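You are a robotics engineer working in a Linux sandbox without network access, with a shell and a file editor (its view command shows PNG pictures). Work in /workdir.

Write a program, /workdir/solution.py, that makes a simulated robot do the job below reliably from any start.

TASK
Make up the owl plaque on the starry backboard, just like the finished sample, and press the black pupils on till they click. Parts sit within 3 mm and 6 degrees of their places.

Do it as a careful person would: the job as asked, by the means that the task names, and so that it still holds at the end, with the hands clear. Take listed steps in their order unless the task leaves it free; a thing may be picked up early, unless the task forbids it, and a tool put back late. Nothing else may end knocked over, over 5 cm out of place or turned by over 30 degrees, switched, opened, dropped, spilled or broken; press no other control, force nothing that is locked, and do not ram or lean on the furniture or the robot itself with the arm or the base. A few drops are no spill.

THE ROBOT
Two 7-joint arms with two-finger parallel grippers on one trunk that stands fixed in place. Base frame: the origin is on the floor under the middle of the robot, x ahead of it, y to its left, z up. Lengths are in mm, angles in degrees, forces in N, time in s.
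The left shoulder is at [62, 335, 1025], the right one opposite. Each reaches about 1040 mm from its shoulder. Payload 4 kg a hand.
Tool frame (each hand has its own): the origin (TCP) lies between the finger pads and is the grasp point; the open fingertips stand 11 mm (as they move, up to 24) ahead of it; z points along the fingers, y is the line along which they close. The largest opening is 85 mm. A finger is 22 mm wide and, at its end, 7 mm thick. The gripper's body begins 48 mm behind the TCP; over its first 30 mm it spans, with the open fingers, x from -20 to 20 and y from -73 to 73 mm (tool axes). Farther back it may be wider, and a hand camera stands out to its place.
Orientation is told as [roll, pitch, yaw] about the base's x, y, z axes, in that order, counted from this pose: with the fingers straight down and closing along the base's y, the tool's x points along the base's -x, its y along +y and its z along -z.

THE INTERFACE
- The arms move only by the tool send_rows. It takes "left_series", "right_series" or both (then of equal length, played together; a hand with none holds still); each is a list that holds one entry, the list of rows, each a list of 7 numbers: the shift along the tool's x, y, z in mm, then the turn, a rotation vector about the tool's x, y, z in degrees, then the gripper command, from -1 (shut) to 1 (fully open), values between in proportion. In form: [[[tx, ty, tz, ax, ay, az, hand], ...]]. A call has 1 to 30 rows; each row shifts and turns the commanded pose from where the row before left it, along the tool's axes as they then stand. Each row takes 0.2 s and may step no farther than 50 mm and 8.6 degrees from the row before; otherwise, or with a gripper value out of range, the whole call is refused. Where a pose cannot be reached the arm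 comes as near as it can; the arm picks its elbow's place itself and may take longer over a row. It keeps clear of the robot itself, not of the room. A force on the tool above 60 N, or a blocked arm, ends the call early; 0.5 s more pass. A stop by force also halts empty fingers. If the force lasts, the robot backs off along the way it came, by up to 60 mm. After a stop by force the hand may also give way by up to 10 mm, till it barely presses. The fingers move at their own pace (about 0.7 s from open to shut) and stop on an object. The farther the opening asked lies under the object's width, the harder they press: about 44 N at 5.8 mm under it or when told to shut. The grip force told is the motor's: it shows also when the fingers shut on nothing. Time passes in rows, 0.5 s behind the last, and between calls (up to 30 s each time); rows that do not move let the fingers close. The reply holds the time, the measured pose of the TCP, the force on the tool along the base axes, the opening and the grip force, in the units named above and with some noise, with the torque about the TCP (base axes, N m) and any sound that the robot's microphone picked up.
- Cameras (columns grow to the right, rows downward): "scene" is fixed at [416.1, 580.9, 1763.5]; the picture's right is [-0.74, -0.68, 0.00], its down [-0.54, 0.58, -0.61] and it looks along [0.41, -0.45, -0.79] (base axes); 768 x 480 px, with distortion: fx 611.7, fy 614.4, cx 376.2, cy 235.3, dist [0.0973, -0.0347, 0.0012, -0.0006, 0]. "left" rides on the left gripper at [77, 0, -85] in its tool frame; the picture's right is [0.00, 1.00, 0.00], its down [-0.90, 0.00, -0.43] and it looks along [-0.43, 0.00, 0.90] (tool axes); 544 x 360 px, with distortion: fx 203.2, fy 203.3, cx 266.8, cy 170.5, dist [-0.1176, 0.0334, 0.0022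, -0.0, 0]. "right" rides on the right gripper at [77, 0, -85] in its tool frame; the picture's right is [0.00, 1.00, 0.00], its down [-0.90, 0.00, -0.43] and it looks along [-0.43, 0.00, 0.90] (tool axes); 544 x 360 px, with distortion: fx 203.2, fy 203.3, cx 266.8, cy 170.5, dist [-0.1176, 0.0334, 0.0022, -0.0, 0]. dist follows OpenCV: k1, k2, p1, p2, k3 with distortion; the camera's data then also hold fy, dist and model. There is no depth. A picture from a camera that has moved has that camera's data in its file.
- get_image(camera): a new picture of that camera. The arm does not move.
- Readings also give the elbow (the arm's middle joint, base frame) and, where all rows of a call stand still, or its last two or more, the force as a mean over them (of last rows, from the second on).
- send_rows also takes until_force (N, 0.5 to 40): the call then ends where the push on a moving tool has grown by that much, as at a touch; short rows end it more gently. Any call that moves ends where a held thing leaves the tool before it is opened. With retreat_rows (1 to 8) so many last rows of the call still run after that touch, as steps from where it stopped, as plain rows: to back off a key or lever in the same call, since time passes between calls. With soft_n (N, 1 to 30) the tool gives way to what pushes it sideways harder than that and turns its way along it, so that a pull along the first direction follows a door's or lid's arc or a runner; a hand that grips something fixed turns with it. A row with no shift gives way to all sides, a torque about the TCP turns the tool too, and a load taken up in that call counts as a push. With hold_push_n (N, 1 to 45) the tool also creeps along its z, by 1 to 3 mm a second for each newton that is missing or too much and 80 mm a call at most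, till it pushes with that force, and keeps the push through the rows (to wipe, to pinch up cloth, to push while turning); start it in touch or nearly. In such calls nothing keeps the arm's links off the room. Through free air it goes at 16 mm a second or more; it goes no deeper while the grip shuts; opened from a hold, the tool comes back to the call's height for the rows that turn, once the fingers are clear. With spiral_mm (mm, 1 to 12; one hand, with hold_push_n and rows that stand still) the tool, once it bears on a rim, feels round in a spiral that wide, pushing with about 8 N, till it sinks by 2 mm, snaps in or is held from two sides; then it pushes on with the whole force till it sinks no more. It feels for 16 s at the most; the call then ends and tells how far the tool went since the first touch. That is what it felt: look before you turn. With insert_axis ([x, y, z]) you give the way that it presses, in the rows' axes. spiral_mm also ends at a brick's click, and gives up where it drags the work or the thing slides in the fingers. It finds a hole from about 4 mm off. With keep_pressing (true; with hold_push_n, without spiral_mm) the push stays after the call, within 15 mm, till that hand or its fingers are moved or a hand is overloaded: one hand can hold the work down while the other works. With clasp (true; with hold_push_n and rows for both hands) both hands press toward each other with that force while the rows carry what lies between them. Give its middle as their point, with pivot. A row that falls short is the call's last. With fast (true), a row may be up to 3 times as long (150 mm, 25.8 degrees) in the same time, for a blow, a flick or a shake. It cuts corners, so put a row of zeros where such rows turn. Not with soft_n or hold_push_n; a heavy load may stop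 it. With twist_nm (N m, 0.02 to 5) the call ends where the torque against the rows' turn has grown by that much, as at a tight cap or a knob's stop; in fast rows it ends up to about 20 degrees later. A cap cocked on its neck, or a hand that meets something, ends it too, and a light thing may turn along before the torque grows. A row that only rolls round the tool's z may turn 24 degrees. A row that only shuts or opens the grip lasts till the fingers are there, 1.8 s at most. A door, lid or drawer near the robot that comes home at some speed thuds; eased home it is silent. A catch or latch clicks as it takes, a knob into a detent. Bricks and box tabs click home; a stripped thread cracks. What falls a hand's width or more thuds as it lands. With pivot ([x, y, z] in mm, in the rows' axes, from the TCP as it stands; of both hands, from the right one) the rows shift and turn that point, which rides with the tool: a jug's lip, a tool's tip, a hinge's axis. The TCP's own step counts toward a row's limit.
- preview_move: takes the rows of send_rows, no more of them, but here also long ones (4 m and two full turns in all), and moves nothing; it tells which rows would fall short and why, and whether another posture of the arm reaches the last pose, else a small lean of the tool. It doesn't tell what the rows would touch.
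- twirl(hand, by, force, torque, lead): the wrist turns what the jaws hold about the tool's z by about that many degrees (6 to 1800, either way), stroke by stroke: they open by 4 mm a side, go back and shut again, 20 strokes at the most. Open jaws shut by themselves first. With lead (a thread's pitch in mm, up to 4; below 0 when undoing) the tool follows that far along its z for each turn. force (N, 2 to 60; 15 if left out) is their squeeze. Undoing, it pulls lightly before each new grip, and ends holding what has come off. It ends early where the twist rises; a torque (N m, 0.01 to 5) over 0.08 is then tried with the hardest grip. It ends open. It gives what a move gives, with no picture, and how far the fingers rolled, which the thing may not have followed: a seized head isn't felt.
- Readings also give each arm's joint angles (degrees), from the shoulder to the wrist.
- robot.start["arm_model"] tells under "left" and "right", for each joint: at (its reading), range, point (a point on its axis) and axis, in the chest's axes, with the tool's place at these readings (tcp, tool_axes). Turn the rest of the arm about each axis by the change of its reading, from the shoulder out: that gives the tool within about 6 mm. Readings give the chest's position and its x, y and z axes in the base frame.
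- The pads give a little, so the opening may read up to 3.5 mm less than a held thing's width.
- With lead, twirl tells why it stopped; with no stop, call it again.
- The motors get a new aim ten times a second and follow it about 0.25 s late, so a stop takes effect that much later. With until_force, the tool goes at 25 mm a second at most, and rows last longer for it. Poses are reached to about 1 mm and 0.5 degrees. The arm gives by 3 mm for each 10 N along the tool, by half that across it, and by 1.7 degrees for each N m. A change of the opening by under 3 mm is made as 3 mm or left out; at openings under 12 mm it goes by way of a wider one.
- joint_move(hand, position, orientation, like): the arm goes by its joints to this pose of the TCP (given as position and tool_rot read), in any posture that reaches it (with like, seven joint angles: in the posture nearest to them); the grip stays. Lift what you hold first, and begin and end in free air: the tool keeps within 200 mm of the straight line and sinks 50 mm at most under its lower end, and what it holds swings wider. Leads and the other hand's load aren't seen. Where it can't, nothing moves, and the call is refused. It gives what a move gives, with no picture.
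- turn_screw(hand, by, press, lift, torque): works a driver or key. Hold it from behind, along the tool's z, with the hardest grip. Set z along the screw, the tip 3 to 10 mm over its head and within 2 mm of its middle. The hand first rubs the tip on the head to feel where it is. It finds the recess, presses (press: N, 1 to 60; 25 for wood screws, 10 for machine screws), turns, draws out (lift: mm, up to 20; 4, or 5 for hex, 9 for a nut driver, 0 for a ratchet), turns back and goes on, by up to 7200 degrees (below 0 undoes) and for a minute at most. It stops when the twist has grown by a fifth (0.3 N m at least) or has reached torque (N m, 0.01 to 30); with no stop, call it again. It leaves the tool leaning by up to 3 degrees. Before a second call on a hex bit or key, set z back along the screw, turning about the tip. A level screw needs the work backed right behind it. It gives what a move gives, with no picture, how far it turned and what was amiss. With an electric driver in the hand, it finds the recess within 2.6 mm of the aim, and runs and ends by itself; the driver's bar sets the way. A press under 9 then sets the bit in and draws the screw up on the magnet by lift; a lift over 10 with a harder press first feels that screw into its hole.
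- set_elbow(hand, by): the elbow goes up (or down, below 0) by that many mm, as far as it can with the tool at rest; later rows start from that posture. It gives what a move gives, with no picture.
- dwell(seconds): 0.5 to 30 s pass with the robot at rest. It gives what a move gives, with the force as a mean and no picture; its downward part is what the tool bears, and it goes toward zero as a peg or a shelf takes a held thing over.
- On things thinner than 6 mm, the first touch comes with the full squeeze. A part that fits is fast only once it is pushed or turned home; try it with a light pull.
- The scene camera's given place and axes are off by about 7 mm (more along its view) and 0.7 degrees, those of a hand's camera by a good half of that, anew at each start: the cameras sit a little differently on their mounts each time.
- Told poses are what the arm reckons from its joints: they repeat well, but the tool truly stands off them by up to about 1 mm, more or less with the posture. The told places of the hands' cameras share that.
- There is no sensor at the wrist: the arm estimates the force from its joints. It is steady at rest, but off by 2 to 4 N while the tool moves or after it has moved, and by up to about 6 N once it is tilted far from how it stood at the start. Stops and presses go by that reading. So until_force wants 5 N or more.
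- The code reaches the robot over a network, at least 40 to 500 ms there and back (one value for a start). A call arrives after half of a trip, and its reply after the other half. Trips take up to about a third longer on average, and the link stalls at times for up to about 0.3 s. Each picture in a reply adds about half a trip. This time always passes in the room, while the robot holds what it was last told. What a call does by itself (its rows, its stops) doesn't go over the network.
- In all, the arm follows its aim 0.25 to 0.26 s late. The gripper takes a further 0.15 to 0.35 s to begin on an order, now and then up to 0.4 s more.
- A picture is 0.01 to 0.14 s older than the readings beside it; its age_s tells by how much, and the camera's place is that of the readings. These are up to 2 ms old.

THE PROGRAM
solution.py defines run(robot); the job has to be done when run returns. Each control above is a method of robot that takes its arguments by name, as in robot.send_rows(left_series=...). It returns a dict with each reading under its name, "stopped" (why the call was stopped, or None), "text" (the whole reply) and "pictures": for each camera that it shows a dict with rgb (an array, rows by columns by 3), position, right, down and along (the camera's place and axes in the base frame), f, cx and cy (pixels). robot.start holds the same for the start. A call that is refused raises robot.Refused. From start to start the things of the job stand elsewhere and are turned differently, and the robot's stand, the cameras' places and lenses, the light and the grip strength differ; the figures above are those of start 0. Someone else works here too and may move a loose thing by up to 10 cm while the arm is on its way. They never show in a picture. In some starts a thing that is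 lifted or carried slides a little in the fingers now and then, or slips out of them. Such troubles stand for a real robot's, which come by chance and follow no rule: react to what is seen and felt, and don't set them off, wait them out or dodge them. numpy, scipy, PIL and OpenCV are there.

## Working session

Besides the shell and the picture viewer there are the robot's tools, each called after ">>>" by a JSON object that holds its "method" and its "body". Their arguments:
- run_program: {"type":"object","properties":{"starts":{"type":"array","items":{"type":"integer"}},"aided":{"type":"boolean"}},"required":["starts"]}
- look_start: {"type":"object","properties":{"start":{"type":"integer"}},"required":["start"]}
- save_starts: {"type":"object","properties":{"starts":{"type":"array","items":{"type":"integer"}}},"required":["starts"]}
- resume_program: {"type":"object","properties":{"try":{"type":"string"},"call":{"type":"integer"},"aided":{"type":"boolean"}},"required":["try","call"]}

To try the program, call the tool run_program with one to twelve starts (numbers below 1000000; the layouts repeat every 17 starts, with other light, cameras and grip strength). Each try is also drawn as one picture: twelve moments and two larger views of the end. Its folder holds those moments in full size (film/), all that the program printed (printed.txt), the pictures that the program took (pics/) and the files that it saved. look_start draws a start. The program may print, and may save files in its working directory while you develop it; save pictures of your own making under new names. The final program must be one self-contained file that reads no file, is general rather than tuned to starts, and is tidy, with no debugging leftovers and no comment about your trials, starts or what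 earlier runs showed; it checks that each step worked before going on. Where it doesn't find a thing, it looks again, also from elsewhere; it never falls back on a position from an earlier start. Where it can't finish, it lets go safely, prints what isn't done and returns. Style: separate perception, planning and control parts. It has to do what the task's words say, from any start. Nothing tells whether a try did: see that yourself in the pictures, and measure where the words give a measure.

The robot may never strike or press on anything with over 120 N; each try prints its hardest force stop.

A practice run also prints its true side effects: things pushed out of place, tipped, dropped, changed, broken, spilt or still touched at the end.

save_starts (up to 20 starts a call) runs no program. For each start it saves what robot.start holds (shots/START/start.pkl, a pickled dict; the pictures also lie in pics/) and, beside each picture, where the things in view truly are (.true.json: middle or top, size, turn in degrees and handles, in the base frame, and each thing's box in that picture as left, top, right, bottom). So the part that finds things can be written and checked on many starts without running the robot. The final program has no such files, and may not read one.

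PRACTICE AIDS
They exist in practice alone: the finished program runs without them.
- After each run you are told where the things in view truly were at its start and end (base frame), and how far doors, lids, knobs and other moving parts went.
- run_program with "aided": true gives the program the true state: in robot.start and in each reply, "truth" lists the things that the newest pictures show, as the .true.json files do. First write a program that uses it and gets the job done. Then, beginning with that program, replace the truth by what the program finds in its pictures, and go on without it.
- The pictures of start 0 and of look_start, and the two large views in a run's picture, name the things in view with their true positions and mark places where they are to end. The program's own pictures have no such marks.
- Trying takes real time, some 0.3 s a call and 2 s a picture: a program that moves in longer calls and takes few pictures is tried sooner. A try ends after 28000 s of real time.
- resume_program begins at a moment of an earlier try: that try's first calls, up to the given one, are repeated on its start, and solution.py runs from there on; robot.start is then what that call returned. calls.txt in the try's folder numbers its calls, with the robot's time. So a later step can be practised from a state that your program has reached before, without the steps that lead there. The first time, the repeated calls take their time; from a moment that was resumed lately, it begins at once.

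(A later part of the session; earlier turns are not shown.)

View /workdir/v/a.png

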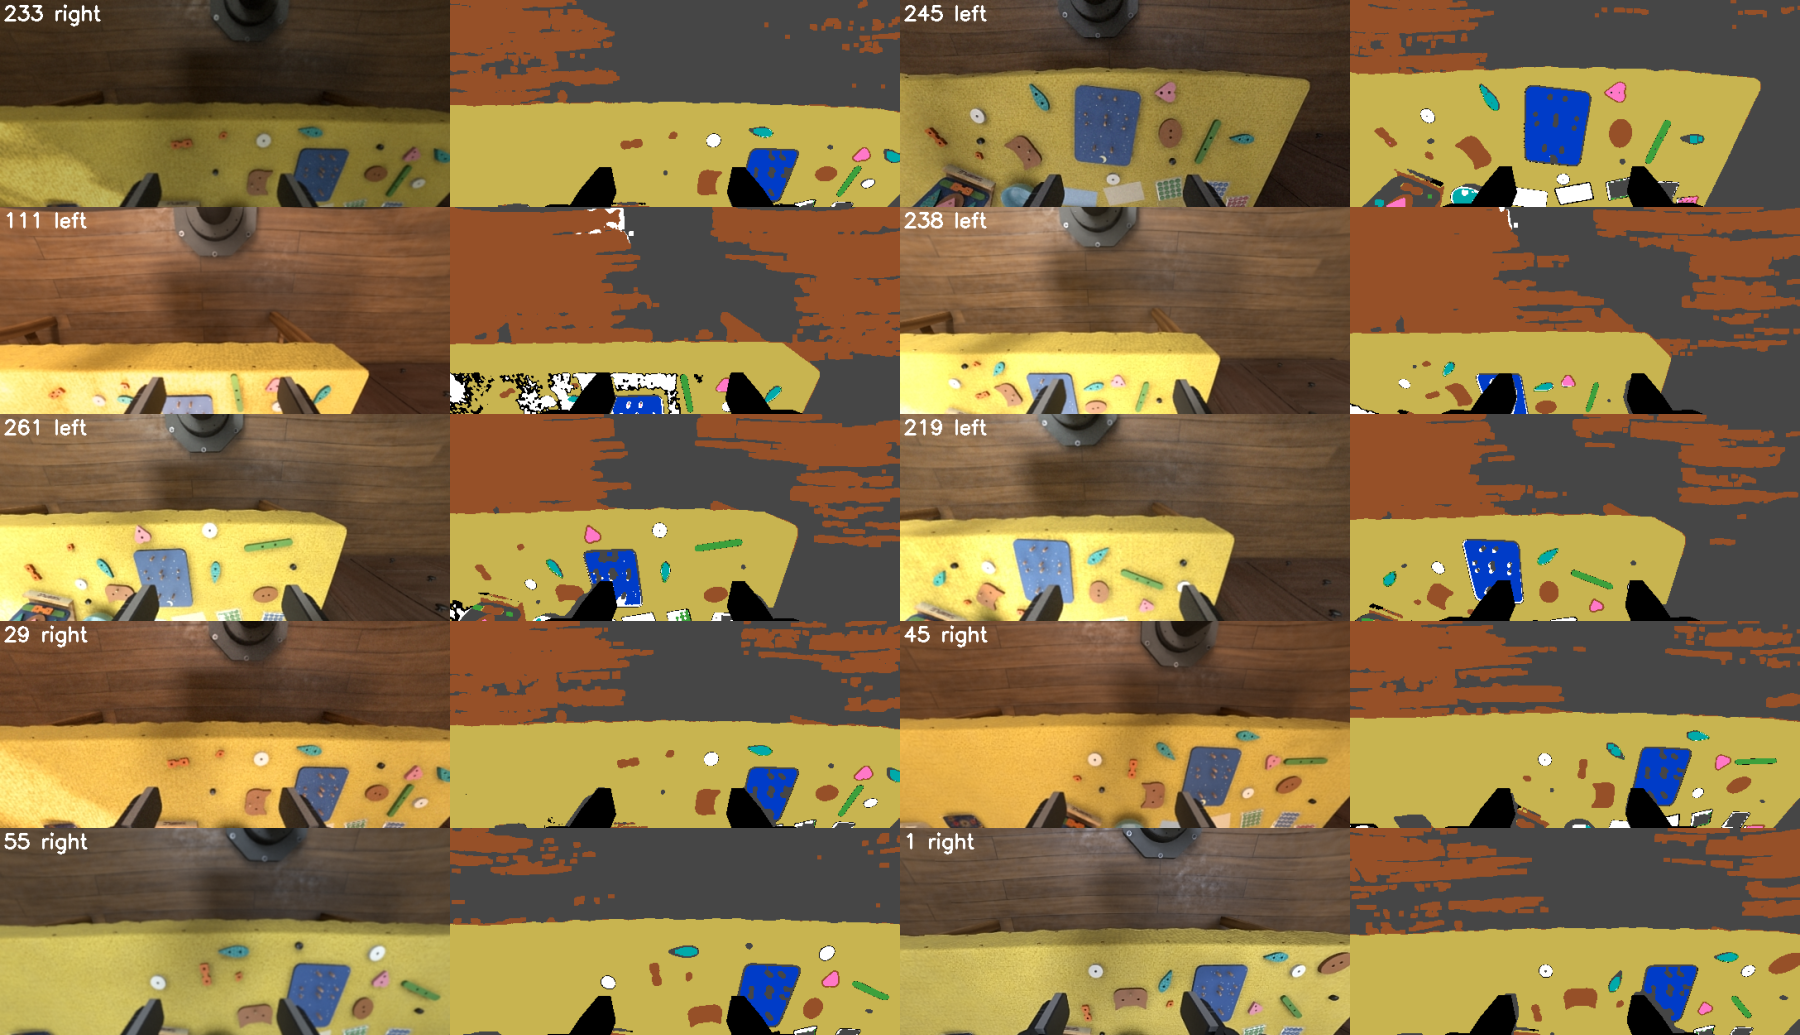

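```bash
cd /workdir && cat v/t22.txt; ps aux | grep -c t22; wc -l src/*.py; cat src/b_perception.py | sed -n 1,260p
```

```text
2
  337 src/a_models.py
  509 src/b_perception.py
  511 src/c_planning.py
  175 src/d_control.py
  565 src/e_job.py
 2097 total


# ======================================================================================
# Perception: colour masks, finding and fitting parts, the backboard, calibration
# ======================================================================================

ON_TABLE = (20, 20, 0.5, 0.1, 0.1, 20)
ANYHOW = (20, 20, 8, 12, 12, 20)
STEEP = 50.0
CLOTH_COLOUR = np.float32([205, 177, 81])
SHADING = {"black": (0.1, 2.5), "white": (0.6, 1.6)}


def disc(radius):
    return cv2.getStructuringElement(cv2.MORPH_ELLIPSE, (2 * radius + 1, 2 * radius + 1))


def hsv(image):
    return cv2.split(cv2.cvtColor(image / 255, cv2.COLOR_RGB2HSV))


def yellowish(image):
    hue, saturation, value = hsv(image)
    return (hue > 34) & (hue < 66) & (saturation > 0.35) & (value > 0.3)


def camera_pose(picture):
    """The camera's pose as the robot tells it."""
    u, _, vt = np.linalg.svd(np.array([picture[axis] for axis in ("right", "down", "along")], float).T)
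    pose = np.eye(4)
    pose[:3, :3], pose[:3, 3] = u @ vt, picture["position"]
    return pose


class View:
    """A hand camera's picture, with the tool's pose and opening and the camera's mount on the tool."""

    def __init__(self, picture, tool, mount, opening):
        self.rgb = picture["rgb"]
        self.focal = np.array([picture["f"], picture["fy"]], float)
        self.centre = np.array([picture["cx"], picture["cy"]], float)
        self.dist = np.array(picture["dist"], float)
        self.size = np.array(self.rgb.shape[1::-1])
        self.tool, self.mount, self.opening = tool, mount, opening

    @property
    def camera(self):
        return self.tool @ self.mount

    def project(self, points):
        """The pixels of points. Those far out of the picture keep only their direction."""
        local = apply(inv(self.camera), points)
        flat = local[..., :2] / np.maximum(local[..., 2:], 1.0)
        beyond = np.maximum(norm(flat, axis=-1, keepdims=True) / 2, 1)
        x, y = np.moveaxis(flat / beyond, -1, 0)
        r2 = x * x + y * y
        k1, k2, p1, p2, k3 = self.dist
        radial = 1 + r2 * (k1 + r2 * (k2 + r2 * k3))
        bent = np.stack([x * radial + 2 * p1 * x * y + p2 * (r2 + 2 * x * x),
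                         y * radial + 2 * p2 * x * y + p1 * (r2 + 2 * y * y)], -1)
        return bent * np.minimum(beyond, 10) * self.focal + self.centre

    def on_plane(self, pixels, z):
        """Where the rays through pixels meet a level plane."""
        bent = (np.reshape(pixels, (-1, 1, 2)) - self.centre) / self.focal
        flat = cv2.undistortPointsIter(bent, np.eye(3), self.dist, None, None, (3, 30, 1e-9))[:, 0]
        rays = at_height(flat, 1) @ self.camera[:3, :3].T
        origin = self.camera[:3, 3]
        return origin + rays * ((z - origin[2]) / np.minimum(rays[:, 2], -1e-3))[:, None]

    def sample(self, image, pixels):
        """Interpolated values at a list or a grid of pixels; zero outside the picture."""
        grid = np.float32(pixels if pixels.ndim == 3 else pixels[None])
        values = cv2.remap(image, grid, None, cv2.INTER_LINEAR)
        return values if pixels.ndim == 3 else values[0]

    def shadow_of(self, solids, pose, margin=0):
        """The pixels that convex solids cover."""
        mask = np.zeros(self.rgb.shape[:2], np.uint8)
        for solid in solids:
            outline = hull(self.project(apply(pose, solid)))
            cv2.fillConvexPoly(mask, np.int32(np.round(outline * 8)), 1, shift=3)
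        return cv2.dilate(mask, np.ones((2 * margin + 1, 2 * margin + 1), np.uint8)).astype(np.float32)

    @cached_property
    def unhidden(self):
        """1 where the hand does not hide the scene."""
        solids = hand_solids(self.opening)
        return (1 - self.shadow_of(solids[:2], self.tool, 1)) * (1 - self.shadow_of(solids[2:], self.tool, 4))

    @cached_property
    def smooth(self):
        """The picture, slightly blurred, and balanced so that the cloth has its usual colour.

        Red burns out first, so the other channels are cut off where it is.
        """
        blurred = cv2.GaussianBlur(self.rgb.astype(np.float32), (0, 0), 0.6)
        cloth = blurred[yellowish(blurred) & (blurred.max(axis=2) < 248)]
        gains = CLOTH_COLOUR / (np.median(cloth, axis=0) if len(cloth) > 500 else CLOTH_COLOUR)
        return np.minimum(blurred * gains, 255 * gains[0])

    @cached_property
    def masks(self):
        """A mask for each colour. Glare shifts both brown and yellow, so the cloth's own hue parts them."""
        hue, saturation, value = hsv(self.smooth)
        yellow = yellowish(self.smooth)
        border = (np.median(np.r_[hue[yellow], 47]) + 25) / 2
        palest = 0.55 * np.median(np.r_[saturation[yellow], 0.6])

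        def hued(low, high, least):
            return ((hue - low) % 360 < high - low) & (saturation > least) & (value > 0.17)

        dark = (value < 0.6) & (saturation * value < 0.19)
        masks = {"cloth": hued(border, 67, palest), "brown": hued(12, border, 0.24),
                 "green": hued(70, 140, 0.22), "teal": hued(145, 200, 0.2), "blue": hued(200, 255, 0.2),
                 "pink": hued(-50, 14, 0.09) & (value > 0.38), "white": (saturation < 0.24) & (value > 0.45),
                 "black": dark, "grey": dark & (saturation < 0.3)}
        for colour in ("teal", "black", "grey"):
            masks[colour] = cv2.morphologyEx(np.uint8(masks[colour]), cv2.MORPH_CLOSE, np.ones((5, 5), np.uint8))
        masks["grey"] = cv2.morphologyEx(masks["grey"], cv2.MORPH_OPEN, disc(2))
        return {colour: np.float32(mask) * self.unhidden for colour, mask in masks.items()}

    def behind(self, things):
        """This view, with all that some (kind, pose) cover counted as hidden."""
        view = copy(self)
        for kind, pose in things:
            view.unhidden = view.unhidden * (1 - self.shadow_of(kind.solids, pose, 2))
        return view

    def unexplained(self, things):
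        """This view, with the own colour of some (kind, pose), and the shade on them, wiped from the masks."""
        view = copy(self)
        view.masks = dict(self.masks)
        tints = self.smooth / (norm(self.smooth, axis=2, keepdims=True) + 1)
        for kind, pose in things:
            covered = self.shadow_of(kind.solids, pose, 3)
            own = covered * self.masks[kind.colour] > 0
            if own.any() and kind.colour == "brown":
                own &= norm(tints - np.median(tints[own], axis=0), axis=2) < 0.11
            view.masks[kind.colour] = view.masks[kind.colour] * ~own
            view.masks["black"] = view.masks["black"] * np.maximum(1 - covered, self.masks["grey"])
        return view

    def share_seen(self, kind, pose):
        """The share of a part's top face that the picture would show."""
        return self.sample(self.unhidden, self.project(apply(raised(pose, THICKNESS), kind.footprint))).mean()

    def share_of(self, colour, kind, pose):
        """The share of a part's top face, as far as the picture would show it, that has a colour."""
        pixels = self.project(apply(raised(pose, THICKNESS), kind.footprint))
        return self.sample(self.masks[colour], pixels).sum() / max(self.sample(self.unhidden, pixels).sum(), 1)

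    @cached_property
    def stars(self):
        """The middles of small bright dots on blue, to a fraction of a pixel."""
        grey = self.rgb.mean(axis=2)
        glow = np.float32(grey - cv2.medianBlur(np.uint8(grey), 11))
        soft = cv2.GaussianBlur(glow, (0, 0), 0.8)
        peaks = (soft == cv2.dilate(soft, np.ones((5, 5)))) & (soft > 12)
        peaks[:5] = peaks[-5:] = peaks[:, :5] = peaks[:, -5:] = False
        dy, dx = np.mgrid[-5:6, -5:6]
        core = np.hypot(dx, dy) < 4
        ring = ~core & (np.hypot(dx, dy) < 5.6)
        found = []
        for v, u in zip(*np.nonzero(peaks)):
            window = np.s_[v - 5:v + 6, u - 5:u + 6]
            red, _, blue = self.smooth[v, u]
            if self.masks["blue"][window][ring].mean() < 0.95 or blue < 0.8 * red:
                continue
            if np.abs(glow[window][ring]).max() < 0.35 * glow[v, u]:
                weight = np.clip(glow[window] - 0.15 * glow[v, u], 0, None) * core
                found.append([u + (weight * dx).sum() / weight.sum(), v + (weight * dy).sum() / weight.sum()])
        return np.reshape(found, (-1, 2))


@dataclass
class Sighting:
    """A part's pose as read from pictures, with a score from 0 to 1 for how well it explains them."""
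    pose: np.ndarray
    score: float


def by_score(sighting):
    return sighting.score


def match_outline(view, kind, spot, reach, z):
    """Slides and turns a part's outline over the rectified colour mask; gives the best few turns."""
    cell = np.clip(kind.radius / 22, 0.8, 3.0)
    camera = view.camera[:3, 3]
    flank = (camera[:2] - spot) * THICKNESS / (camera[2] - z)
    ring_cells = int(np.ceil(5 / cell))
    half = int((kind.radius + norm(flank)) / cell) + ring_cells + 2
    span = half + int(reach / cell)
    line = np.arange(-span, span + 1) * cell
    pixels = view.project(np.stack(np.broadcast_arrays(spot[0] + line[None], spot[1] + line[:, None], z + THICKNESS), -1))
    colour = view.sample(view.masks[kind.colour], pixels)
    around = 0.5 * (view.sample(view.masks["cloth"] - view.unhidden, pixels) - colour) if z == 0 else -colour
    found = []
    for yaw in np.arange(0, kind.period or 1, np.clip(400 / kind.radius, 4, 12)):
        top, whole = np.zeros((2, 2 * half + 1, 2 * half + 1), np.uint8)
        for piece in kind.pieces:
            outline = piece @ frame(yaw=yaw)[:2, :2].T
            cv2.fillConvexPoly(top, np.int32((outline * 0.96 / cell + half) * 16), 1, shift=4)
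            cv2.fillConvexPoly(whole, np.int32((hull(outline, outline + flank) / cell + half) * 16), 1, shift=4)
        ring = cv2.dilate(whole, disc(ring_cells)) - whole
        scores = (cv2.matchTemplate(colour, np.float32(top / top.sum()), cv2.TM_CCORR)
                  + cv2.matchTemplate(around, np.float32(ring / ring.sum()), cv2.TM_CCORR))
        _, score, _, corner = cv2.minMaxLoc(scores)
        found.append(Sighting(frame(*(spot + (np.array(corner) + half - span) * cell), z, yaw), score))
    scores = np.array([sighting.score for sighting in found])
    peaks = (scores >= np.roll(scores, 1)) & (scores >= np.roll(scores, -1)) & (scores > scores.max() - 0.12)
    return [found[i] for i in np.argsort(-scores) if peaks[i]][:4]


def blob_matches(view, kind, z, near=None):
    """For each blob of a part's colour, or each near a pose, rough sightings of the part lying level at height z."""
    count, _, stats, middles = cv2.connectedComponentsWithStats(np.uint8(view.masks[kind.colour]))
    area = cv2.contourArea(np.float32(hull(*kind.pieces)))
    for label in range(1, count):
        spot, right, below = view.on_plane(middles[label] + np.array([[0, 0], [1, 0], [0, 1]]), z + THICKNESS)
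        pixel_area = abs(np.cross(right - spot, below - spot)[2])
        blob_area = stats[label, cv2.CC_STAT_AREA] * pixel_area
        if pixel_area < 9 and 0.35 * area < blob_area < 20 * area and (near is None or gap(frame(*spot), near) < 180):
            reach = 0.4 * kind.radius + 3 + np.sqrt(max(blob_area - 1.8 * area, 0))
            yield [rough for rough in match_outline(view, kind, spot[:2], reach, z) if rough.score > 0.45]


def detect(view, kind):
    """Sightings of a kind of part lying flat on the cloth, the best first."""
    found = []
    for matches in filter(None, blob_matches(view, kind, 0)):
        fits = [fit([view], kind, rough.pose, reaches=(4, 2.5, 1.5)) for rough in matches]
        tries = [Sighting(fine.pose, rough.score * fine.score) for rough, fine in zip(matches, fits)]
        found.append(max(tries, key=by_score))
    return sorted(found, key=by_score, reverse=True)


def locate(views, kind, near, relief):
    """Sightings, from views of several sides, of a part in any posture, on or against the things of a relief.

    The likeliest comes first. Where outlines are much alike, lying at rest and a pupil's hole speak for one.
    """
    ranked = []
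    for (posture, shape), view, z in product(kind.postures, views, (1, 12, 24)):
        for rough in (rough for matches in blob_matches(view, shape, z, near) for rough in matches):
            alone = fit([view], kind, rough.pose @ posture, ANYHOW, rough.pose)
            free = fit(views, kind, alone.pose, ANYHOW, alone.pose @ inv(posture), (9, 7, 5, 4, 2.5, 1.5))
            base = free.pose @ inv(posture)
            base = levelled(base, np.percentile(relief.at(apply(base, shape.footprint)), 75))
            at_rest = fit(views, kind, base @ posture, axes=base)
            best = at_rest if at_rest.score > free.score - 0.08 else free
            merit = best.score - lean_of(best.pose @ inv(posture)) / 200
            if kind is PUPIL and lean_of(best.pose) > 135:
                merit += 0.15 if shows_hole(views, best.pose) else -1
            ranked.append((merit, best))
    return [sighting for merit, sighting in sorted(ranked, key=by_first, reverse=True) if merit > 0]


def shows_hole(views, pose):
```

```bash
cd /workdir && cat t23.py; cat t22.py; cat build.sh; cat dev.py
```

```text
from dev import *
COL={'cloth':(80,180,200),'brown':(40,80,150),'green':(60,160,60),'teal':(170,170,0),'blue':(200,60,0),'white':(255,255,255),'pink':(200,120,255),'black':(70,70,70)}
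rows=pickle.load(open('v/col.pkl','rb'))
key=lambda f:sorted(rows,key=f)
ids=[e['id'] for e in key(lambda e:e['cloth'].sum())[:2]+key(lambda e:-e['cloth'].sum())[:4]+key(lambda e:e['cloth'][0]/e['cloth'][1])[-2:]+key(lambda e:e['handmean'][0]/e['handmean'][2])[:2]]
ims=[]
for s,h in ids:
    d=pickle.load(open(f'shots/{s}/start.pkl','rb')); p=d['pictures'][h]; tool=reading(d,h); v=View(p,raised(tool,-760),inv(tool)@camera_pose(p),85.)
    m=np.zeros_like(v.rgb)
    for c,x in COL.items(): m[v.masks[c]>0]=x
    im=v.rgb[...,::-1].copy(); cv2.putText(im,f'{s} {h}',(4,24),0,.8,(255,255,255),2); ims+=[im[:250],m[:250]]
sheet(ims,'v/a.png',cols=4,w=450,h=207); print(ids)
"""perception under other brightness and casts"""
from dev import *
import sys
def alter(rgb,gain,lift=0):
    return np.uint8(np.clip(rgb*np.array(gain)*(1-lift)+255*lift,0,255))
def variants(R):
    V={}
    for h in('left','right'):
        sh=[r for r in R if r[0]=='shot' and r[1]==h][:6]; c=[]
        for r in sh:
            v=mkview(r); c.append(np.median(v.rgb[v.masks['cloth']>0],0))
        c=np.median(c,0); ref=np.array([205,177,81.])
        V[h]={'same':((1,1,1),0),'darkwarm':(ref/c*.58*[1.08,1,.88],0),'darkcool':(ref/c*.58*[.9,1,1.14],0),'brightwarm':(ref/c*1.3*[1.1,1,.88],.12),'brightcool':(ref/c*1.3*[.92,1,1.14],.12)}
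    return V
res={}
for run in sys.argv[1:]:
    R=load(run+'/'); V=variants(R); end=R[-1][4]
    for name in V['left']:
        def mk(r,final=None):
            p,w=r[2]; return mkview((r[0],r[1],({**p,'rgb':alter(p['rgb'],*V[r[1]][name])},w),r[3]),final)
        shot=None; o=res.setdefault(name,{})
        sv=[mk(r,end) for r in R if r[0]=='shot' and 'survey' in r[3]['by']][:12]
        first=[r for r in R if r[0]=='shot' and 'approach' in r[3]['by']][0][3]['scene']
        for k in KINDS+[BOARD]:
            S=agreed_sightings(sv,k); want=[T for n,T in first['loose'] if n==k.name] or [first['board']]
            if k is BOARD: want=[S[0].pose] if S and gap(S[0].pose,want[0])<110 else want
            sc=mkscene(first,R[-1]); sc.loose=[p for p in sc.loose if p.kind.radius>k.radius]
            S=[s for s in S if k is BOARD or sc.is_free(s.pose)]
            good=[max([s.score for s in S if gap(s.pose,T)<15],default=0) for T in want]; ghost=max([s.score for s in S if all(gap(s.pose,T)>15 for T in want)],default=0)
            o.setdefault('survey '+k.name,[]).append((min(good),run)); o.setdefault('margin '+k.name,[]).append((min(good)-ghost,run))
        for i,r in enumerate(R):
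            if r[0]=='shot':
                shot=r; v=mk(r)
                if 'calibrate' in r[3]['by']: o.setdefault('stars',[]).append((len(v.stars),run,i))
                if 'approach' in r[3]['by']:
                    n,T=min(r[3]['scene']['loose'],key=lambda e:gap(e[1],r[3]['pose'])); S=[s.score for s in detect(v,KK[n]) if gap(s.pose,T)<15]
                    o.setdefault('detect '+n,[]).append((max(S,default=0),run,i))
            if r[0]=='fit' and r[1] in('see_grip','check_grip') and r[5]>.5:
                s=fit([v],KK[r[2]],r[3],*r[6]); o.setdefault('grip '+r[2],[]).append((s.score,run,i)); 
                if r[6][0]!=SLID if (SLID:=(4,0.3,2,0.5,6,1)) else 0: o.setdefault('shift',[]).append((-gap(s.pose,r[4]),run,i))
            if r[0]=='fit' and r[1]=='track_board' and 'verify' in shot[3]['by']:
                sc=mkscene(shot[3]['scene'],R[-1]); s=fit([v.behind(sc.plaque())],BOARD,r[3],*r[6]); o.setdefault('board',[]).append((s.score,run,i)); o.setdefault('bshift',[]).append((-gap(s.pose,r[4]),run,i))
                pl=sc.seated[-1]; g=s.pose@pl.pose; S=max(fit([v],pl.kind.plugged,raised(g,h),(0.4,0.4,4,1.5,1.5,2)).score for h in np.arange(0,pl.peg_length-1,6)); o.setdefault('seated '+pl.kind.name,[]).append((S,run,i))
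pickle.dump(res,open('v/res.pkl','wb'))
for key in res['same']:
    print('%-17s'%key,' '.join('%s %5.2f'%(n[:1]+n[-4:],min(res[n][key])[0]) for n in res), min(min(res[n][key]) for n in res)[1:])
#!/bin/sh
cd /workdir; cat src/[a-z]_*.py > final.py
if [ "$1" = final ]; then cp final.py solution.py; else { cat final.py; python3 - "$@" <<'P'
import sys
h=open('/workdir/devhooks.py').read()
if len(sys.argv)>1: h+='\n_WHICH=%r\n'%sys.argv[2].split(',')+open('/workdir/devdrop.py').read()
print(open('/workdir/devtail.py').read().replace("exec(open('/workdir/devhooks.py').read())",h))
P
} > solution.py; fi
python3 -c "import solution" && wc -l final.py
import pickle,glob,json,time
exec(''.join(open(f).read() for f in sorted(glob.glob('/workdir/src/[a-c]_*.py'))))
KK={k.name:k for k in KINDS+[BOARD]}|{'pupil-side':PUPIL,'pupil-down':PUPIL}
def reading(r,h):
    T=np.eye(4); T[:3,:3]=Rotation.from_euler('xyz',r[h+'_tool_rot'],degrees=True).as_matrix()@np.diag([-1.,1,-1]); T[:3,3]=r[h+'_position']; return T
def draw(view,items,name=None,zoom=4,crop=None,pad=25):
    if crop is None:
        P=np.vstack([view.project(apply(T,np.vstack(k.solids))) for k,T in items]); lo=np.maximum(P.min(0)-pad,0).astype(int); hi=np.minimum(P.max(0)+pad,view.size).astype(int)
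    else: lo,hi=np.array(crop[:2]),np.array(crop[2:])
    im=cv2.resize(view.rgb[lo[1]:hi[1],lo[0]:hi[0],::-1],None,fx=zoom,fy=zoom,interpolation=cv2.INTER_CUBIC).copy()
    for k,T in items:
        pts,n,fl,tr=expected_edges(view,k,T); uv=view.project(apply(T,pts)); s=view.sample(view.unhidden,uv)
        for p,q in zip(uv,s): cv2.circle(im,tuple(np.int32(((p-lo+.5)*zoom-.5)*16)),14,(0,0,255) if q>.99 else (255,0,255),-1,cv2.LINE_AA,4)
    if name: cv2.imwrite(name,im)
    return im
def sheet(ims,name,cols=4,w=360,h=300):
    out=np.zeros((h*((len(ims)+cols-1)//cols),w*cols,3),np.uint8)
    for i,im in enumerate(ims):
        s=min(w/im.shape[1],h/im.shape[0]); im=cv2.resize(im,None,fx=s,fy=s,interpolation=cv2.INTER_AREA)[:h,:w]
        out[i//cols*h:i//cols*h+im.shape[0],i%cols*w:i%cols*w+im.shape[1]]=im
    cv2.imwrite(name,out)
def dataset():
    A=pickle.load(open('runs/004_start2/log.pkl','rb')); M={'left':[],'right':[]}; out=[]
    for a,b in zip(A,A[1:]):
        if a[0]=='move' and b[0]!='move': M[b[1]].append(inv(reading(a[2],b[1]))@camera_pose(b[2]['pictures'][b[1]]))
    told={h:M[h][0]@twist(np.mean([untwist(inv(M[h][0])@m) for m in M[h]],0)) for h in M}
    for l in A:
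        if l[0]=='move': continue
        p=l[2]['pictures'][l[1]]; w=42.5*(1+float(l[0][4:])) if l[0].startswith('grip') else 85
        out.append((l[0],l[1],View(p,camera_pose(p)@inv(told[l[1]]),told[l[1]],w)))
    return out
def load(run):
    return pickle.load(open(glob.glob(f'/workdir/runs/{run.rstrip("/")}{"" if run.endswith("/") else "*"}/rec.pkl')[0],'rb'))
def fmt(T): return np.round([*T[:3,3],yaw_of(T)],1).tolist()
def ft(T): return np.round([*T[:3,3],*heading_and_tilt(T)],1).tolist()
def mkview(r,final=None):
    _,side,(p,w),m=r; told,mount,table=(m['told_mount'],m['mount'],m['table']) if final is None else final[side]
    return View(p,raised(camera_pose(p)@inv(told),-table),mount,w)
def mkscene(snap,end):
    s=Scene(); s.board=snap['board']; K=KK; P={p.name:p for p in PLACES}
    s.loose=[Part(K[n],T) for n,T in snap['loose']]; s.seated=[P[n] for n,T in snap['seated']]; s.bare=Raster(8.,end[2]); s.clutter=Raster(8.,end[3]); return s
def trace(R,a=0,b=None):
    for i,r in list(enumerate(R))[a:b]:
        if r[0]=='move':
            h=r[1]; p=r[5]; print(i,h[0],p['t'],ft(r[2]),'err',np.round(r[3][:3,3]-r[2][:3,3],1).tolist(),'F',p[h+'_wrist_force'],'w',p[h+'_grip_width'],'q',[round(q) for q in p[h+'_joint angles']],r[4] or '',(p['stopped'] or '')[:70],{k:v for k,v in p.items() if 'sound' in k or 'heard' in k} or '')
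        elif r[0]=='shot': print(i,'shot',r[3]['by'])
        elif r[0]=='note': print(i,r[1])
def mapim(s):
    c=s.clutter.values; im=cv2.applyColorMap(np.uint8(np.clip(c*1.1,0,255)),cv2.COLORMAP_JET); im[(c==0)]=(60,60,60); im[(s.bare.values>0)&(c==0)]=(150,220,220)
    im=cv2.resize(im,None,fx=8,fy=8,interpolation=cv2.INTER_NEAREST); r=s.relief(0).values; im[:r.shape[0],:r.shape[1]][r>0]=(255,255,255)
    return np.ascontiguousarray(im.transpose(1,0,2)[::-1,::-1])
def notes(R,a=0,b=None,pat=''):
    import re
    for i,r in list(enumerate(R))[a:b]:
        if r[0]=='note' and re.search(pat,r[1]): print(i,r[1])
def fitims(R,pat='',a=0,b=None,zoom=4):
    import re
    K=KK; out=[]; shot=None
    for i,r in list(enumerate(R))[:b]:
        if r[0]=='shot': shot=r
        if r[0]=='fit' and i>=a and re.search(pat,r[1]+' '+r[2]):
            im=draw(mkview(shot),[(K[r[2]],r[4])],zoom=zoom,pad=14); cv2.putText(im,'%d %s %.2f'%(i,r[1],r[5]),(4,int(im.shape[1]/14)),0,im.shape[1]/420,(255,255,255),2); out.append(im)
    return out
def truths(R,pat,a=0,b=None):
    last=None
    for i,r in list(enumerate(R))[a:b]:
        t=r[5].get('truth') if r[0]=='move' else r[3]['truth'] if r[0]=='shot' else None
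        s=[(*map(int,x['centre']),int(x['yaw']),x['tilt']) for x in t or [] if any(p in x['name'] for p in pat.split('|'))]
        if r[0]=='move':
            h=r[1]; p=r[5]; print(i,h[0],p['t'],ft(r[3]),'F',p[h+'_wrist_force'],'w',p[h+'_grip_width'],r[4].get('until_force',''),'STOP' if p['stopped'] else '',p.get('heard') or '',s if s!=last else ''); last=s
        elif r[0]=='note' and 'track_board' not in r[1]: print(i,r[1])
def find(R,pat):
    import re
    return [i for i,r in enumerate(R) if r[0]=='note' and re.search(pat,r[1])]
def lineups(R,a,b,zoom=4,half=60):
    K={k.name:k for k in KINDS}; out=[]
    for i,r in list(enumerate(R))[a:b]:
        if r[0]=='shot' and 'line_up' in r[3]['by']:
            v=mkview(r); f=[x for x in R[i:i+8] if x[0]=='fit']; k=K[f[0][2]]; s=f[1] if f[1][5]>f[0][5]+.15 else f[0]
            im=draw(v,[(k,s[4]),(BOARD,f[2][4])],zoom=2,crop=(100,20,440,300))
            for p in v.project(apply(f[2][4],STARS)):
                cv2.circle(im,tuple(np.int32(((p-(100,20)+.5)*2-.5)*16)),100,(0,255,0),1,cv2.LINE_AA,4)
            cv2.putText(im,'%d %.2f b%.2f'%(i,s[5],f[2][5]),(4,30),0,1,(255,255,255),2); out.append(im)
    return out
```

```bash
cd /workdir && sed -n 260,520p src/b_perception.py; ps aux | grep t22
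```

```text
def shows_hole(views, pose):
    """Whether the flat back of a pupil at this pose is darker in the middle, as its hole makes it."""
    def brightness(view, radius):
        ring = apply(pose, at_height(oval(0, 0, radius, count=16), 0))
        return view.sample(view.smooth, view.project(ring)).mean(axis=1) + 1

    return np.median([brightness(view, 1.2).mean() / np.percentile(brightness(view, 5.8), 25) for view in views]) < 0.85


def silhouette(view, kind, pose):
    """Points of a part that are evenly spread round its convex outline in a picture, and the outward normals there."""
    pixels = view.project(apply(pose, kind.skin))
    order = cv2.convexHull(np.float32(pixels), returnPoints=False)[:, 0]
    closed = np.r_[order, order[0]]
    chords = np.diff(pixels[closed], axis=0)
    run = np.r_[0, np.cumsum(norm(chords, axis=1))]
    stations = (np.arange(48) + 0.5) * run[-1] / 48
    points = np.stack([np.interp(stations, run, values) for values in kind.skin[closed].T], 1)
    chords = chords[np.searchsorted(run, stations) - 1]
    return points, np.c_[chords[:, 1], -chords[:, 0]] / norm(chords, axis=1)[:, None]


def expected_edges(view, kind, pose):
    """A part's edge points; in the picture, their outward normals and the width of the flank beyond
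    them; and how far each can be trusted. A rounded or steeply leaning part shows by its outline alone."""
    if kind.body is not None or lean_of(pose) > STEEP:
        points, across = silhouette(view, kind, pose)
        return points, across, np.zeros(len(points)), np.ones(len(points))
    points, normals, on_hole = kind.edges
    pixels = view.project(apply(pose, points))
    along = view.project(apply(pose, points + 0.1 * np.cross([0, 0, 1], normals))) - pixels
    across = np.c_[-along[:, 1], along[:, 0]] / norm(along, axis=1)[:, None]
    flank = ((view.project(apply(pose, points * [1, 1, 0])) - pixels) * across).sum(axis=1)
    trust = np.where(on_hole, 2.0, np.where((flank > 0.3) & (flank < 2.5), 0.15, 1.0))
    return points, across, np.where(on_hole, 0, flank), trust


def find_edges(view, kind, pose, pixels, normals, reach):
    """For each edge point: how far along its normal the face's colour ends (NaN if nowhere)."""
    face = view.project(apply(pose @ frame(z=THICKNESS), kind.footprint))
    face = face[view.sample(view.masks[kind.colour] * view.unhidden, face) > 0.9]
    if len(face) < 5:
        return np.full(len(pixels), np.nan)
    face_colour = np.median(view.sample(view.smooth, face), axis=0)
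    offsets = np.arange(-reach - 2.5, reach + 1.6, 0.5)
    profile = view.sample(view.smooth, pixels[:, None] + offsets[None, :, None] * normals[:, None])
    slope = norm(profile[:, 2:] - profile[:, :-2], axis=2)[:, 3:]
    before, here, after = slope[:, :-2], slope[:, 1:-1], slope[:, 2:]
    at = offsets[5:-2]
    inside = profile[:, 1:len(at) + 1]
    shading = SHADING.get(kind.colour, (0.6, 1.7) if lean_of(pose) > STEEP else (0.85, 1.15))
    shade = np.clip((inside @ face_colour) / (face_colour @ face_colour), *shading)
    likeness = np.exp(-(norm(inside - shade[..., None] * face_colour, axis=2) / 35) ** 2)
    merit = np.where((here >= before) & (here > after) & (here > 6), np.sqrt(np.minimum(here, 40)), 0)
    merit *= likeness * np.exp(-0.5 * (at / reach) ** 2)
    rows, best = np.arange(len(pixels)), merit.argmax(axis=1)
    before, here, after = before[rows, best], here[rows, best], after[rows, best]
    found = at[best] + 0.25 * (before - after) / np.minimum(before - 2 * here + after, -1e-6)
    return np.where(merit[rows, best] > 0.5, found, np.nan)


def match_stars(view, pose, tolerance):
    """The pattern's stars that have a dot in the picture, and those dots."""
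    if not len(view.stars):
        return STARS[:0], view.stars
    distances = norm(view.project(apply(pose, STARS))[:, None] - view.stars[None], axis=2)
    paired = distances.min(axis=0) < tolerance
    return STARS[distances.argmin(axis=0)[paired]], view.stars[paired]


def pixel_motion(view, poses, points):
    """Points' pixels at the first pose, and how they move toward each of the other poses."""
    pixels, *moved = (view.project(apply(pose, points)) for pose in poses)
    return pixels, np.stack(moved, -1) - pixels[..., None]


def edge_terms(view, kind, poses, reach):
    """For each edge point in view: its error in pixels (NaN if it is not found), its trust and its slopes."""
    points, normals, flank, trust = expected_edges(view, kind, poses[0])
    pixels, motion = pixel_motion(view, poses, points)
    offsets = find_edges(view, kind, poses[0], pixels, normals, reach)
    offsets = np.where((flank > 1.5) & (offsets > flank / 2), offsets - flank, offsets)
    seen = np.minimum(*(view.sample(view.unhidden, pixels + out * normals) for out in (-2, 1))) > 0.99
    return np.c_[offsets, trust, np.einsum("ij,ijk->ik", normals, motion)][seen]


def star_terms(view, poses, reach):
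    """For each coordinate of the stars in view: its error in pixels and its slopes."""
    stars, dots = match_stars(view, poses[0], reach + 0.5)
    pixels, motion = pixel_motion(view, poses, stars)
    return np.c_[(dots - pixels).ravel(), motion.reshape(-1, 6)]


def fit(views, kind, start, spread=ON_TABLE, axes=None, reaches=(6, 4, 2.5, 1.5)):
    """Refines a pose by the part's edges (and the backboard's stars), sought within ever fewer pixels.

    spread tells how far the pose may differ from start, along and about the given axes.
    A seventh unknown is how far blur shifts all edges outward.
    """
    axes = start if axes is None else axes
    stiffness = 1 / np.r_[spread, 0.25] ** 2
    state, score, nudge = np.zeros(7), 0.0, 0.01

    def posed(step):
        return axes @ twist(step) @ inv(axes) @ start

    for reach in reaches:
        poses = [posed(state), *(posed(state + nudge * unit) for unit in np.eye(7)[:6])]
        seen = np.vstack([edge_terms(view, kind, poses, reach) for view in views])
        edges = seen[np.isfinite(seen[:, 0])]
        if len(edges) < 8:
            return Sighting(posed(state), 0.0)
        errors, trust = edges[:, 0] - state[6], edges[:, 1]
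        jacobian = np.c_[edges[:, 2:] / nudge, np.ones(len(edges))]
        weights = trust * min(1, 30 * len(views) / trust.sum()) / 0.35 ** 2
        if kind is BOARD:
            stars = np.vstack([star_terms(view, poses, reach) for view in views])
            errors = np.r_[errors, stars[:, 0]]
            jacobian = np.vstack([jacobian, np.c_[stars[:, 1:] / nudge, np.zeros(len(stars))]])
            weights = np.r_[weights / 2, np.full(len(stars), 1 / 0.15 ** 2)]
        step = np.zeros(7)
        for scale in np.array([1, 0.5, 0.3, 0.25]) * reach:
            robust = weights / (1 + ((errors - jacobian @ step) / scale) ** 2)
            step = np.linalg.solve(jacobian.T @ (robust[:, None] * jacobian) + np.diag(stiffness),
                                   jacobian.T @ (robust * errors) - stiffness * state)
        state = state + step
        agrees = np.abs(errors - jacobian @ step)[:len(edges)] < 0.8
        score = trust[agrees].sum() / seen[:, 1].sum()
    return Sighting(posed(state), score)


def recognise_board(view):
    """The backboard's pose from its pattern of stars alone, or None."""
    if len(view.stars) < 6:
        return None
    dots = view.on_plane(view.stars, THICKNESS) @ [1, 1j, 0]
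    stars = STARS @ [1, 1j, 0]
    nearness = np.zeros((480, 480), np.float32)
    nearness[np.int32(np.round(2 * stars.imag + 240)), np.int32(np.round(2 * stars.real + 240))] = 1
    nearness = np.exp(-(cv2.distanceTransform(np.uint8(nearness == 0), cv2.DIST_L2, 5) / 3) ** 2)
    first, second = np.nonzero(~np.eye(len(stars), dtype=bool))
    best_votes, best = 0, None
    for i in range(min(len(dots), 20)):
        j = np.argsort(np.abs(dots - dots[i]))[2 * len(dots) // 3]
        turns = (stars[second] - stars[first]) / (dots[j] - dots[i])
        fitting = np.abs(np.abs(turns) - 1) < 0.12
        mapped = stars[first[fitting], None] + turns[fitting, None] * (dots - dots[i])
        rows, columns = (np.int32(np.clip(2 * part + 240.5, 0, 479)) for part in (mapped.imag, mapped.real))
        votes = nearness[rows, columns].sum(axis=1)
        if len(votes) and votes.max() > best_votes:
            best_votes, best = votes.max(), mapped[votes.argmax()]
    if best_votes < max(5, 0.4 * len(dots)):
        return None
    distances = np.abs(best[:, None] - stars[None])
    paired = distances.min(axis=1) < 2
    points, pixels = STARS[distances.argmin(axis=1)[paired]], view.stars[paired]
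    turn, shift = np.polyfit(points @ [1, 1j, 0], dots[paired], 1)
    solved = least_squares(lambda p: (view.project(apply(frame(*p), points)) - pixels).ravel(),
                           [shift.real, shift.imag, 0, np.degrees(np.angle(turn))], loss="soft_l1")
    return frame(*solved.x)


def calibrate(views, boards):
    """A camera's true mount, the backboard's pose and the misfit in pixels, from views of the stars."""
    mount = views[0].mount
    pairs = [match_stars(view, board, 2.5) for view, board in zip(views, boards)]

    def errors(p):
        board = frame(p[6], p[7], 0, p[8])
        for view in views:
            view.mount = mount @ twist(p[:6])
        misses = [(view.project(apply(board, stars)) - dots).ravel() for view, (stars, dots) in zip(views, pairs)]
        return np.concatenate([*misses, p[:3] / 10, p[3:6] / 0.15])

    solved = least_squares(errors, [0] * 6 + [*boards[0][:2, 3], yaw_of(boards[0])], loss="soft_l1")
    misfit = np.sqrt(np.mean(errors(solved.x) ** 2))
    return views[0].mount, frame(*solved.x[6:8], 0, solved.x[8]), misfit


class Raster:
    """Values on a grid over the table."""
    ORIGIN, EXTENT = np.array([250.0, -760.0]), np.array([840.0, 1520.0])

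    def __init__(self, cell, values=None):
        self.cell = cell
        self.values = np.zeros(np.int32(self.EXTENT / cell)[::-1], np.float32) if values is None else np.float32(values)

    def centres(self):
        rows, columns = np.indices(self.values.shape)
        return self.ORIGIN + np.stack([columns, rows], -1) * self.cell

    def at(self, points):
        index = np.clip(np.int32((points[..., :2] - self.ORIGIN) / self.cell + 0.5), 0, np.array(self.values.shape[::-1]) - 1)
        return self.values[index[..., 1], index[..., 0]]

    def paint(self, outline, value):
        cv2.fillConvexPoly(self.values, np.int32((outline[:, :2] - self.ORIGIN) / self.cell * 16), float(value), shift=4)

    def spots_over(self, value):
        """A coarse grid of the points with more than a value."""
        return self.centres()[::3, ::3][self.values[::3, ::3] > value]

    def grown(self, margin):
        return Raster(self.cell, cv2.dilate(self.values, disc(round(margin / self.cell))))


def map_clutter(views, known):
    """Maps where the cloth is bare, and how high the other things on it may stand at the most.

    Space is free where some view sees the cloth, or a known (kind, pose), through it. What is left
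    counts as filled if it is in view and grows out of a covered patch of the table.
    """
    grid = Raster(8.0)
    centres = grid.centres()
    clear = [np.maximum.reduce([view.masks["cloth"], *[view.shadow_of(kind.solids, pose, 4) * view.unhidden
                                                       for kind, pose in known]]) for view in views]
    clear = [cv2.medianBlur(mask, 3) for mask in clear]

    def witnesses(masks, z):
        points = np.dstack([centres, np.full(centres.shape[:2], z)])
        return sum(view.sample(mask, view.project(points)) > 0.9 for view, mask in zip(views, masks))

    _, labels, stats, _ = cv2.connectedComponentsWithStats(np.uint8(witnesses(clear, 0) > 0), connectivity=4)
    bare = labels == 1 + np.argmax(stats[1:, cv2.CC_STAT_AREA])
    grid.paint(hull(centres[bare]), 1)
    filled = covered = (cv2.erode(grid.values, disc(3)) > 0) & ~bare
    overhang = cv2.dilate(np.uint8(covered), disc(2)) > 0
    heights = np.where(covered, 10.0, 0.0)
    for z in np.arange(10.0, 210, 10):
        filled = (cv2.dilate(np.uint8(filled), disc(1)) > 0) & overhang & (witnesses(clear, z) == 0)
        heights[filled & (witnesses([view.unhidden for view in views], z) > 0)] = z + 10
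    return Raster(grid.cell, bare), Raster(grid.cell, heights)


def agreed_sightings(views, kind):
    """Sightings of a kind, scored by how well all views of the same spot agree; the best first."""
    seen = [detect(view, kind) for view in views]
    scored = []
    for candidate in sorted((s for some in seen for s in some), key=by_score, reverse=True):
        if any(gap(candidate.pose, other.pose) < 20 for other in scored):
            continue
        votes = []
        for view, some in zip(views, seen):
            if view.share_seen(kind, candidate.pose) > 0.9:
                weight = norm(view.camera[:3, 3] - candidate.pose[:3, 3]) ** -6
                votes.append((max([s.score for s in some if gap(s.pose, candidate.pose) < 20], default=0), weight))
        if votes:
            scores, weights = np.transpose(votes)
            scored.append(Sighting(levelled(candidate.pose, 0), np.average(scores, weights=weights)))
    return sorted(scored, key=by_score, reverse=True)
agent     7494  0.0  0.0   4320  2648 ?        S    17:21   0:00 grep t22
```

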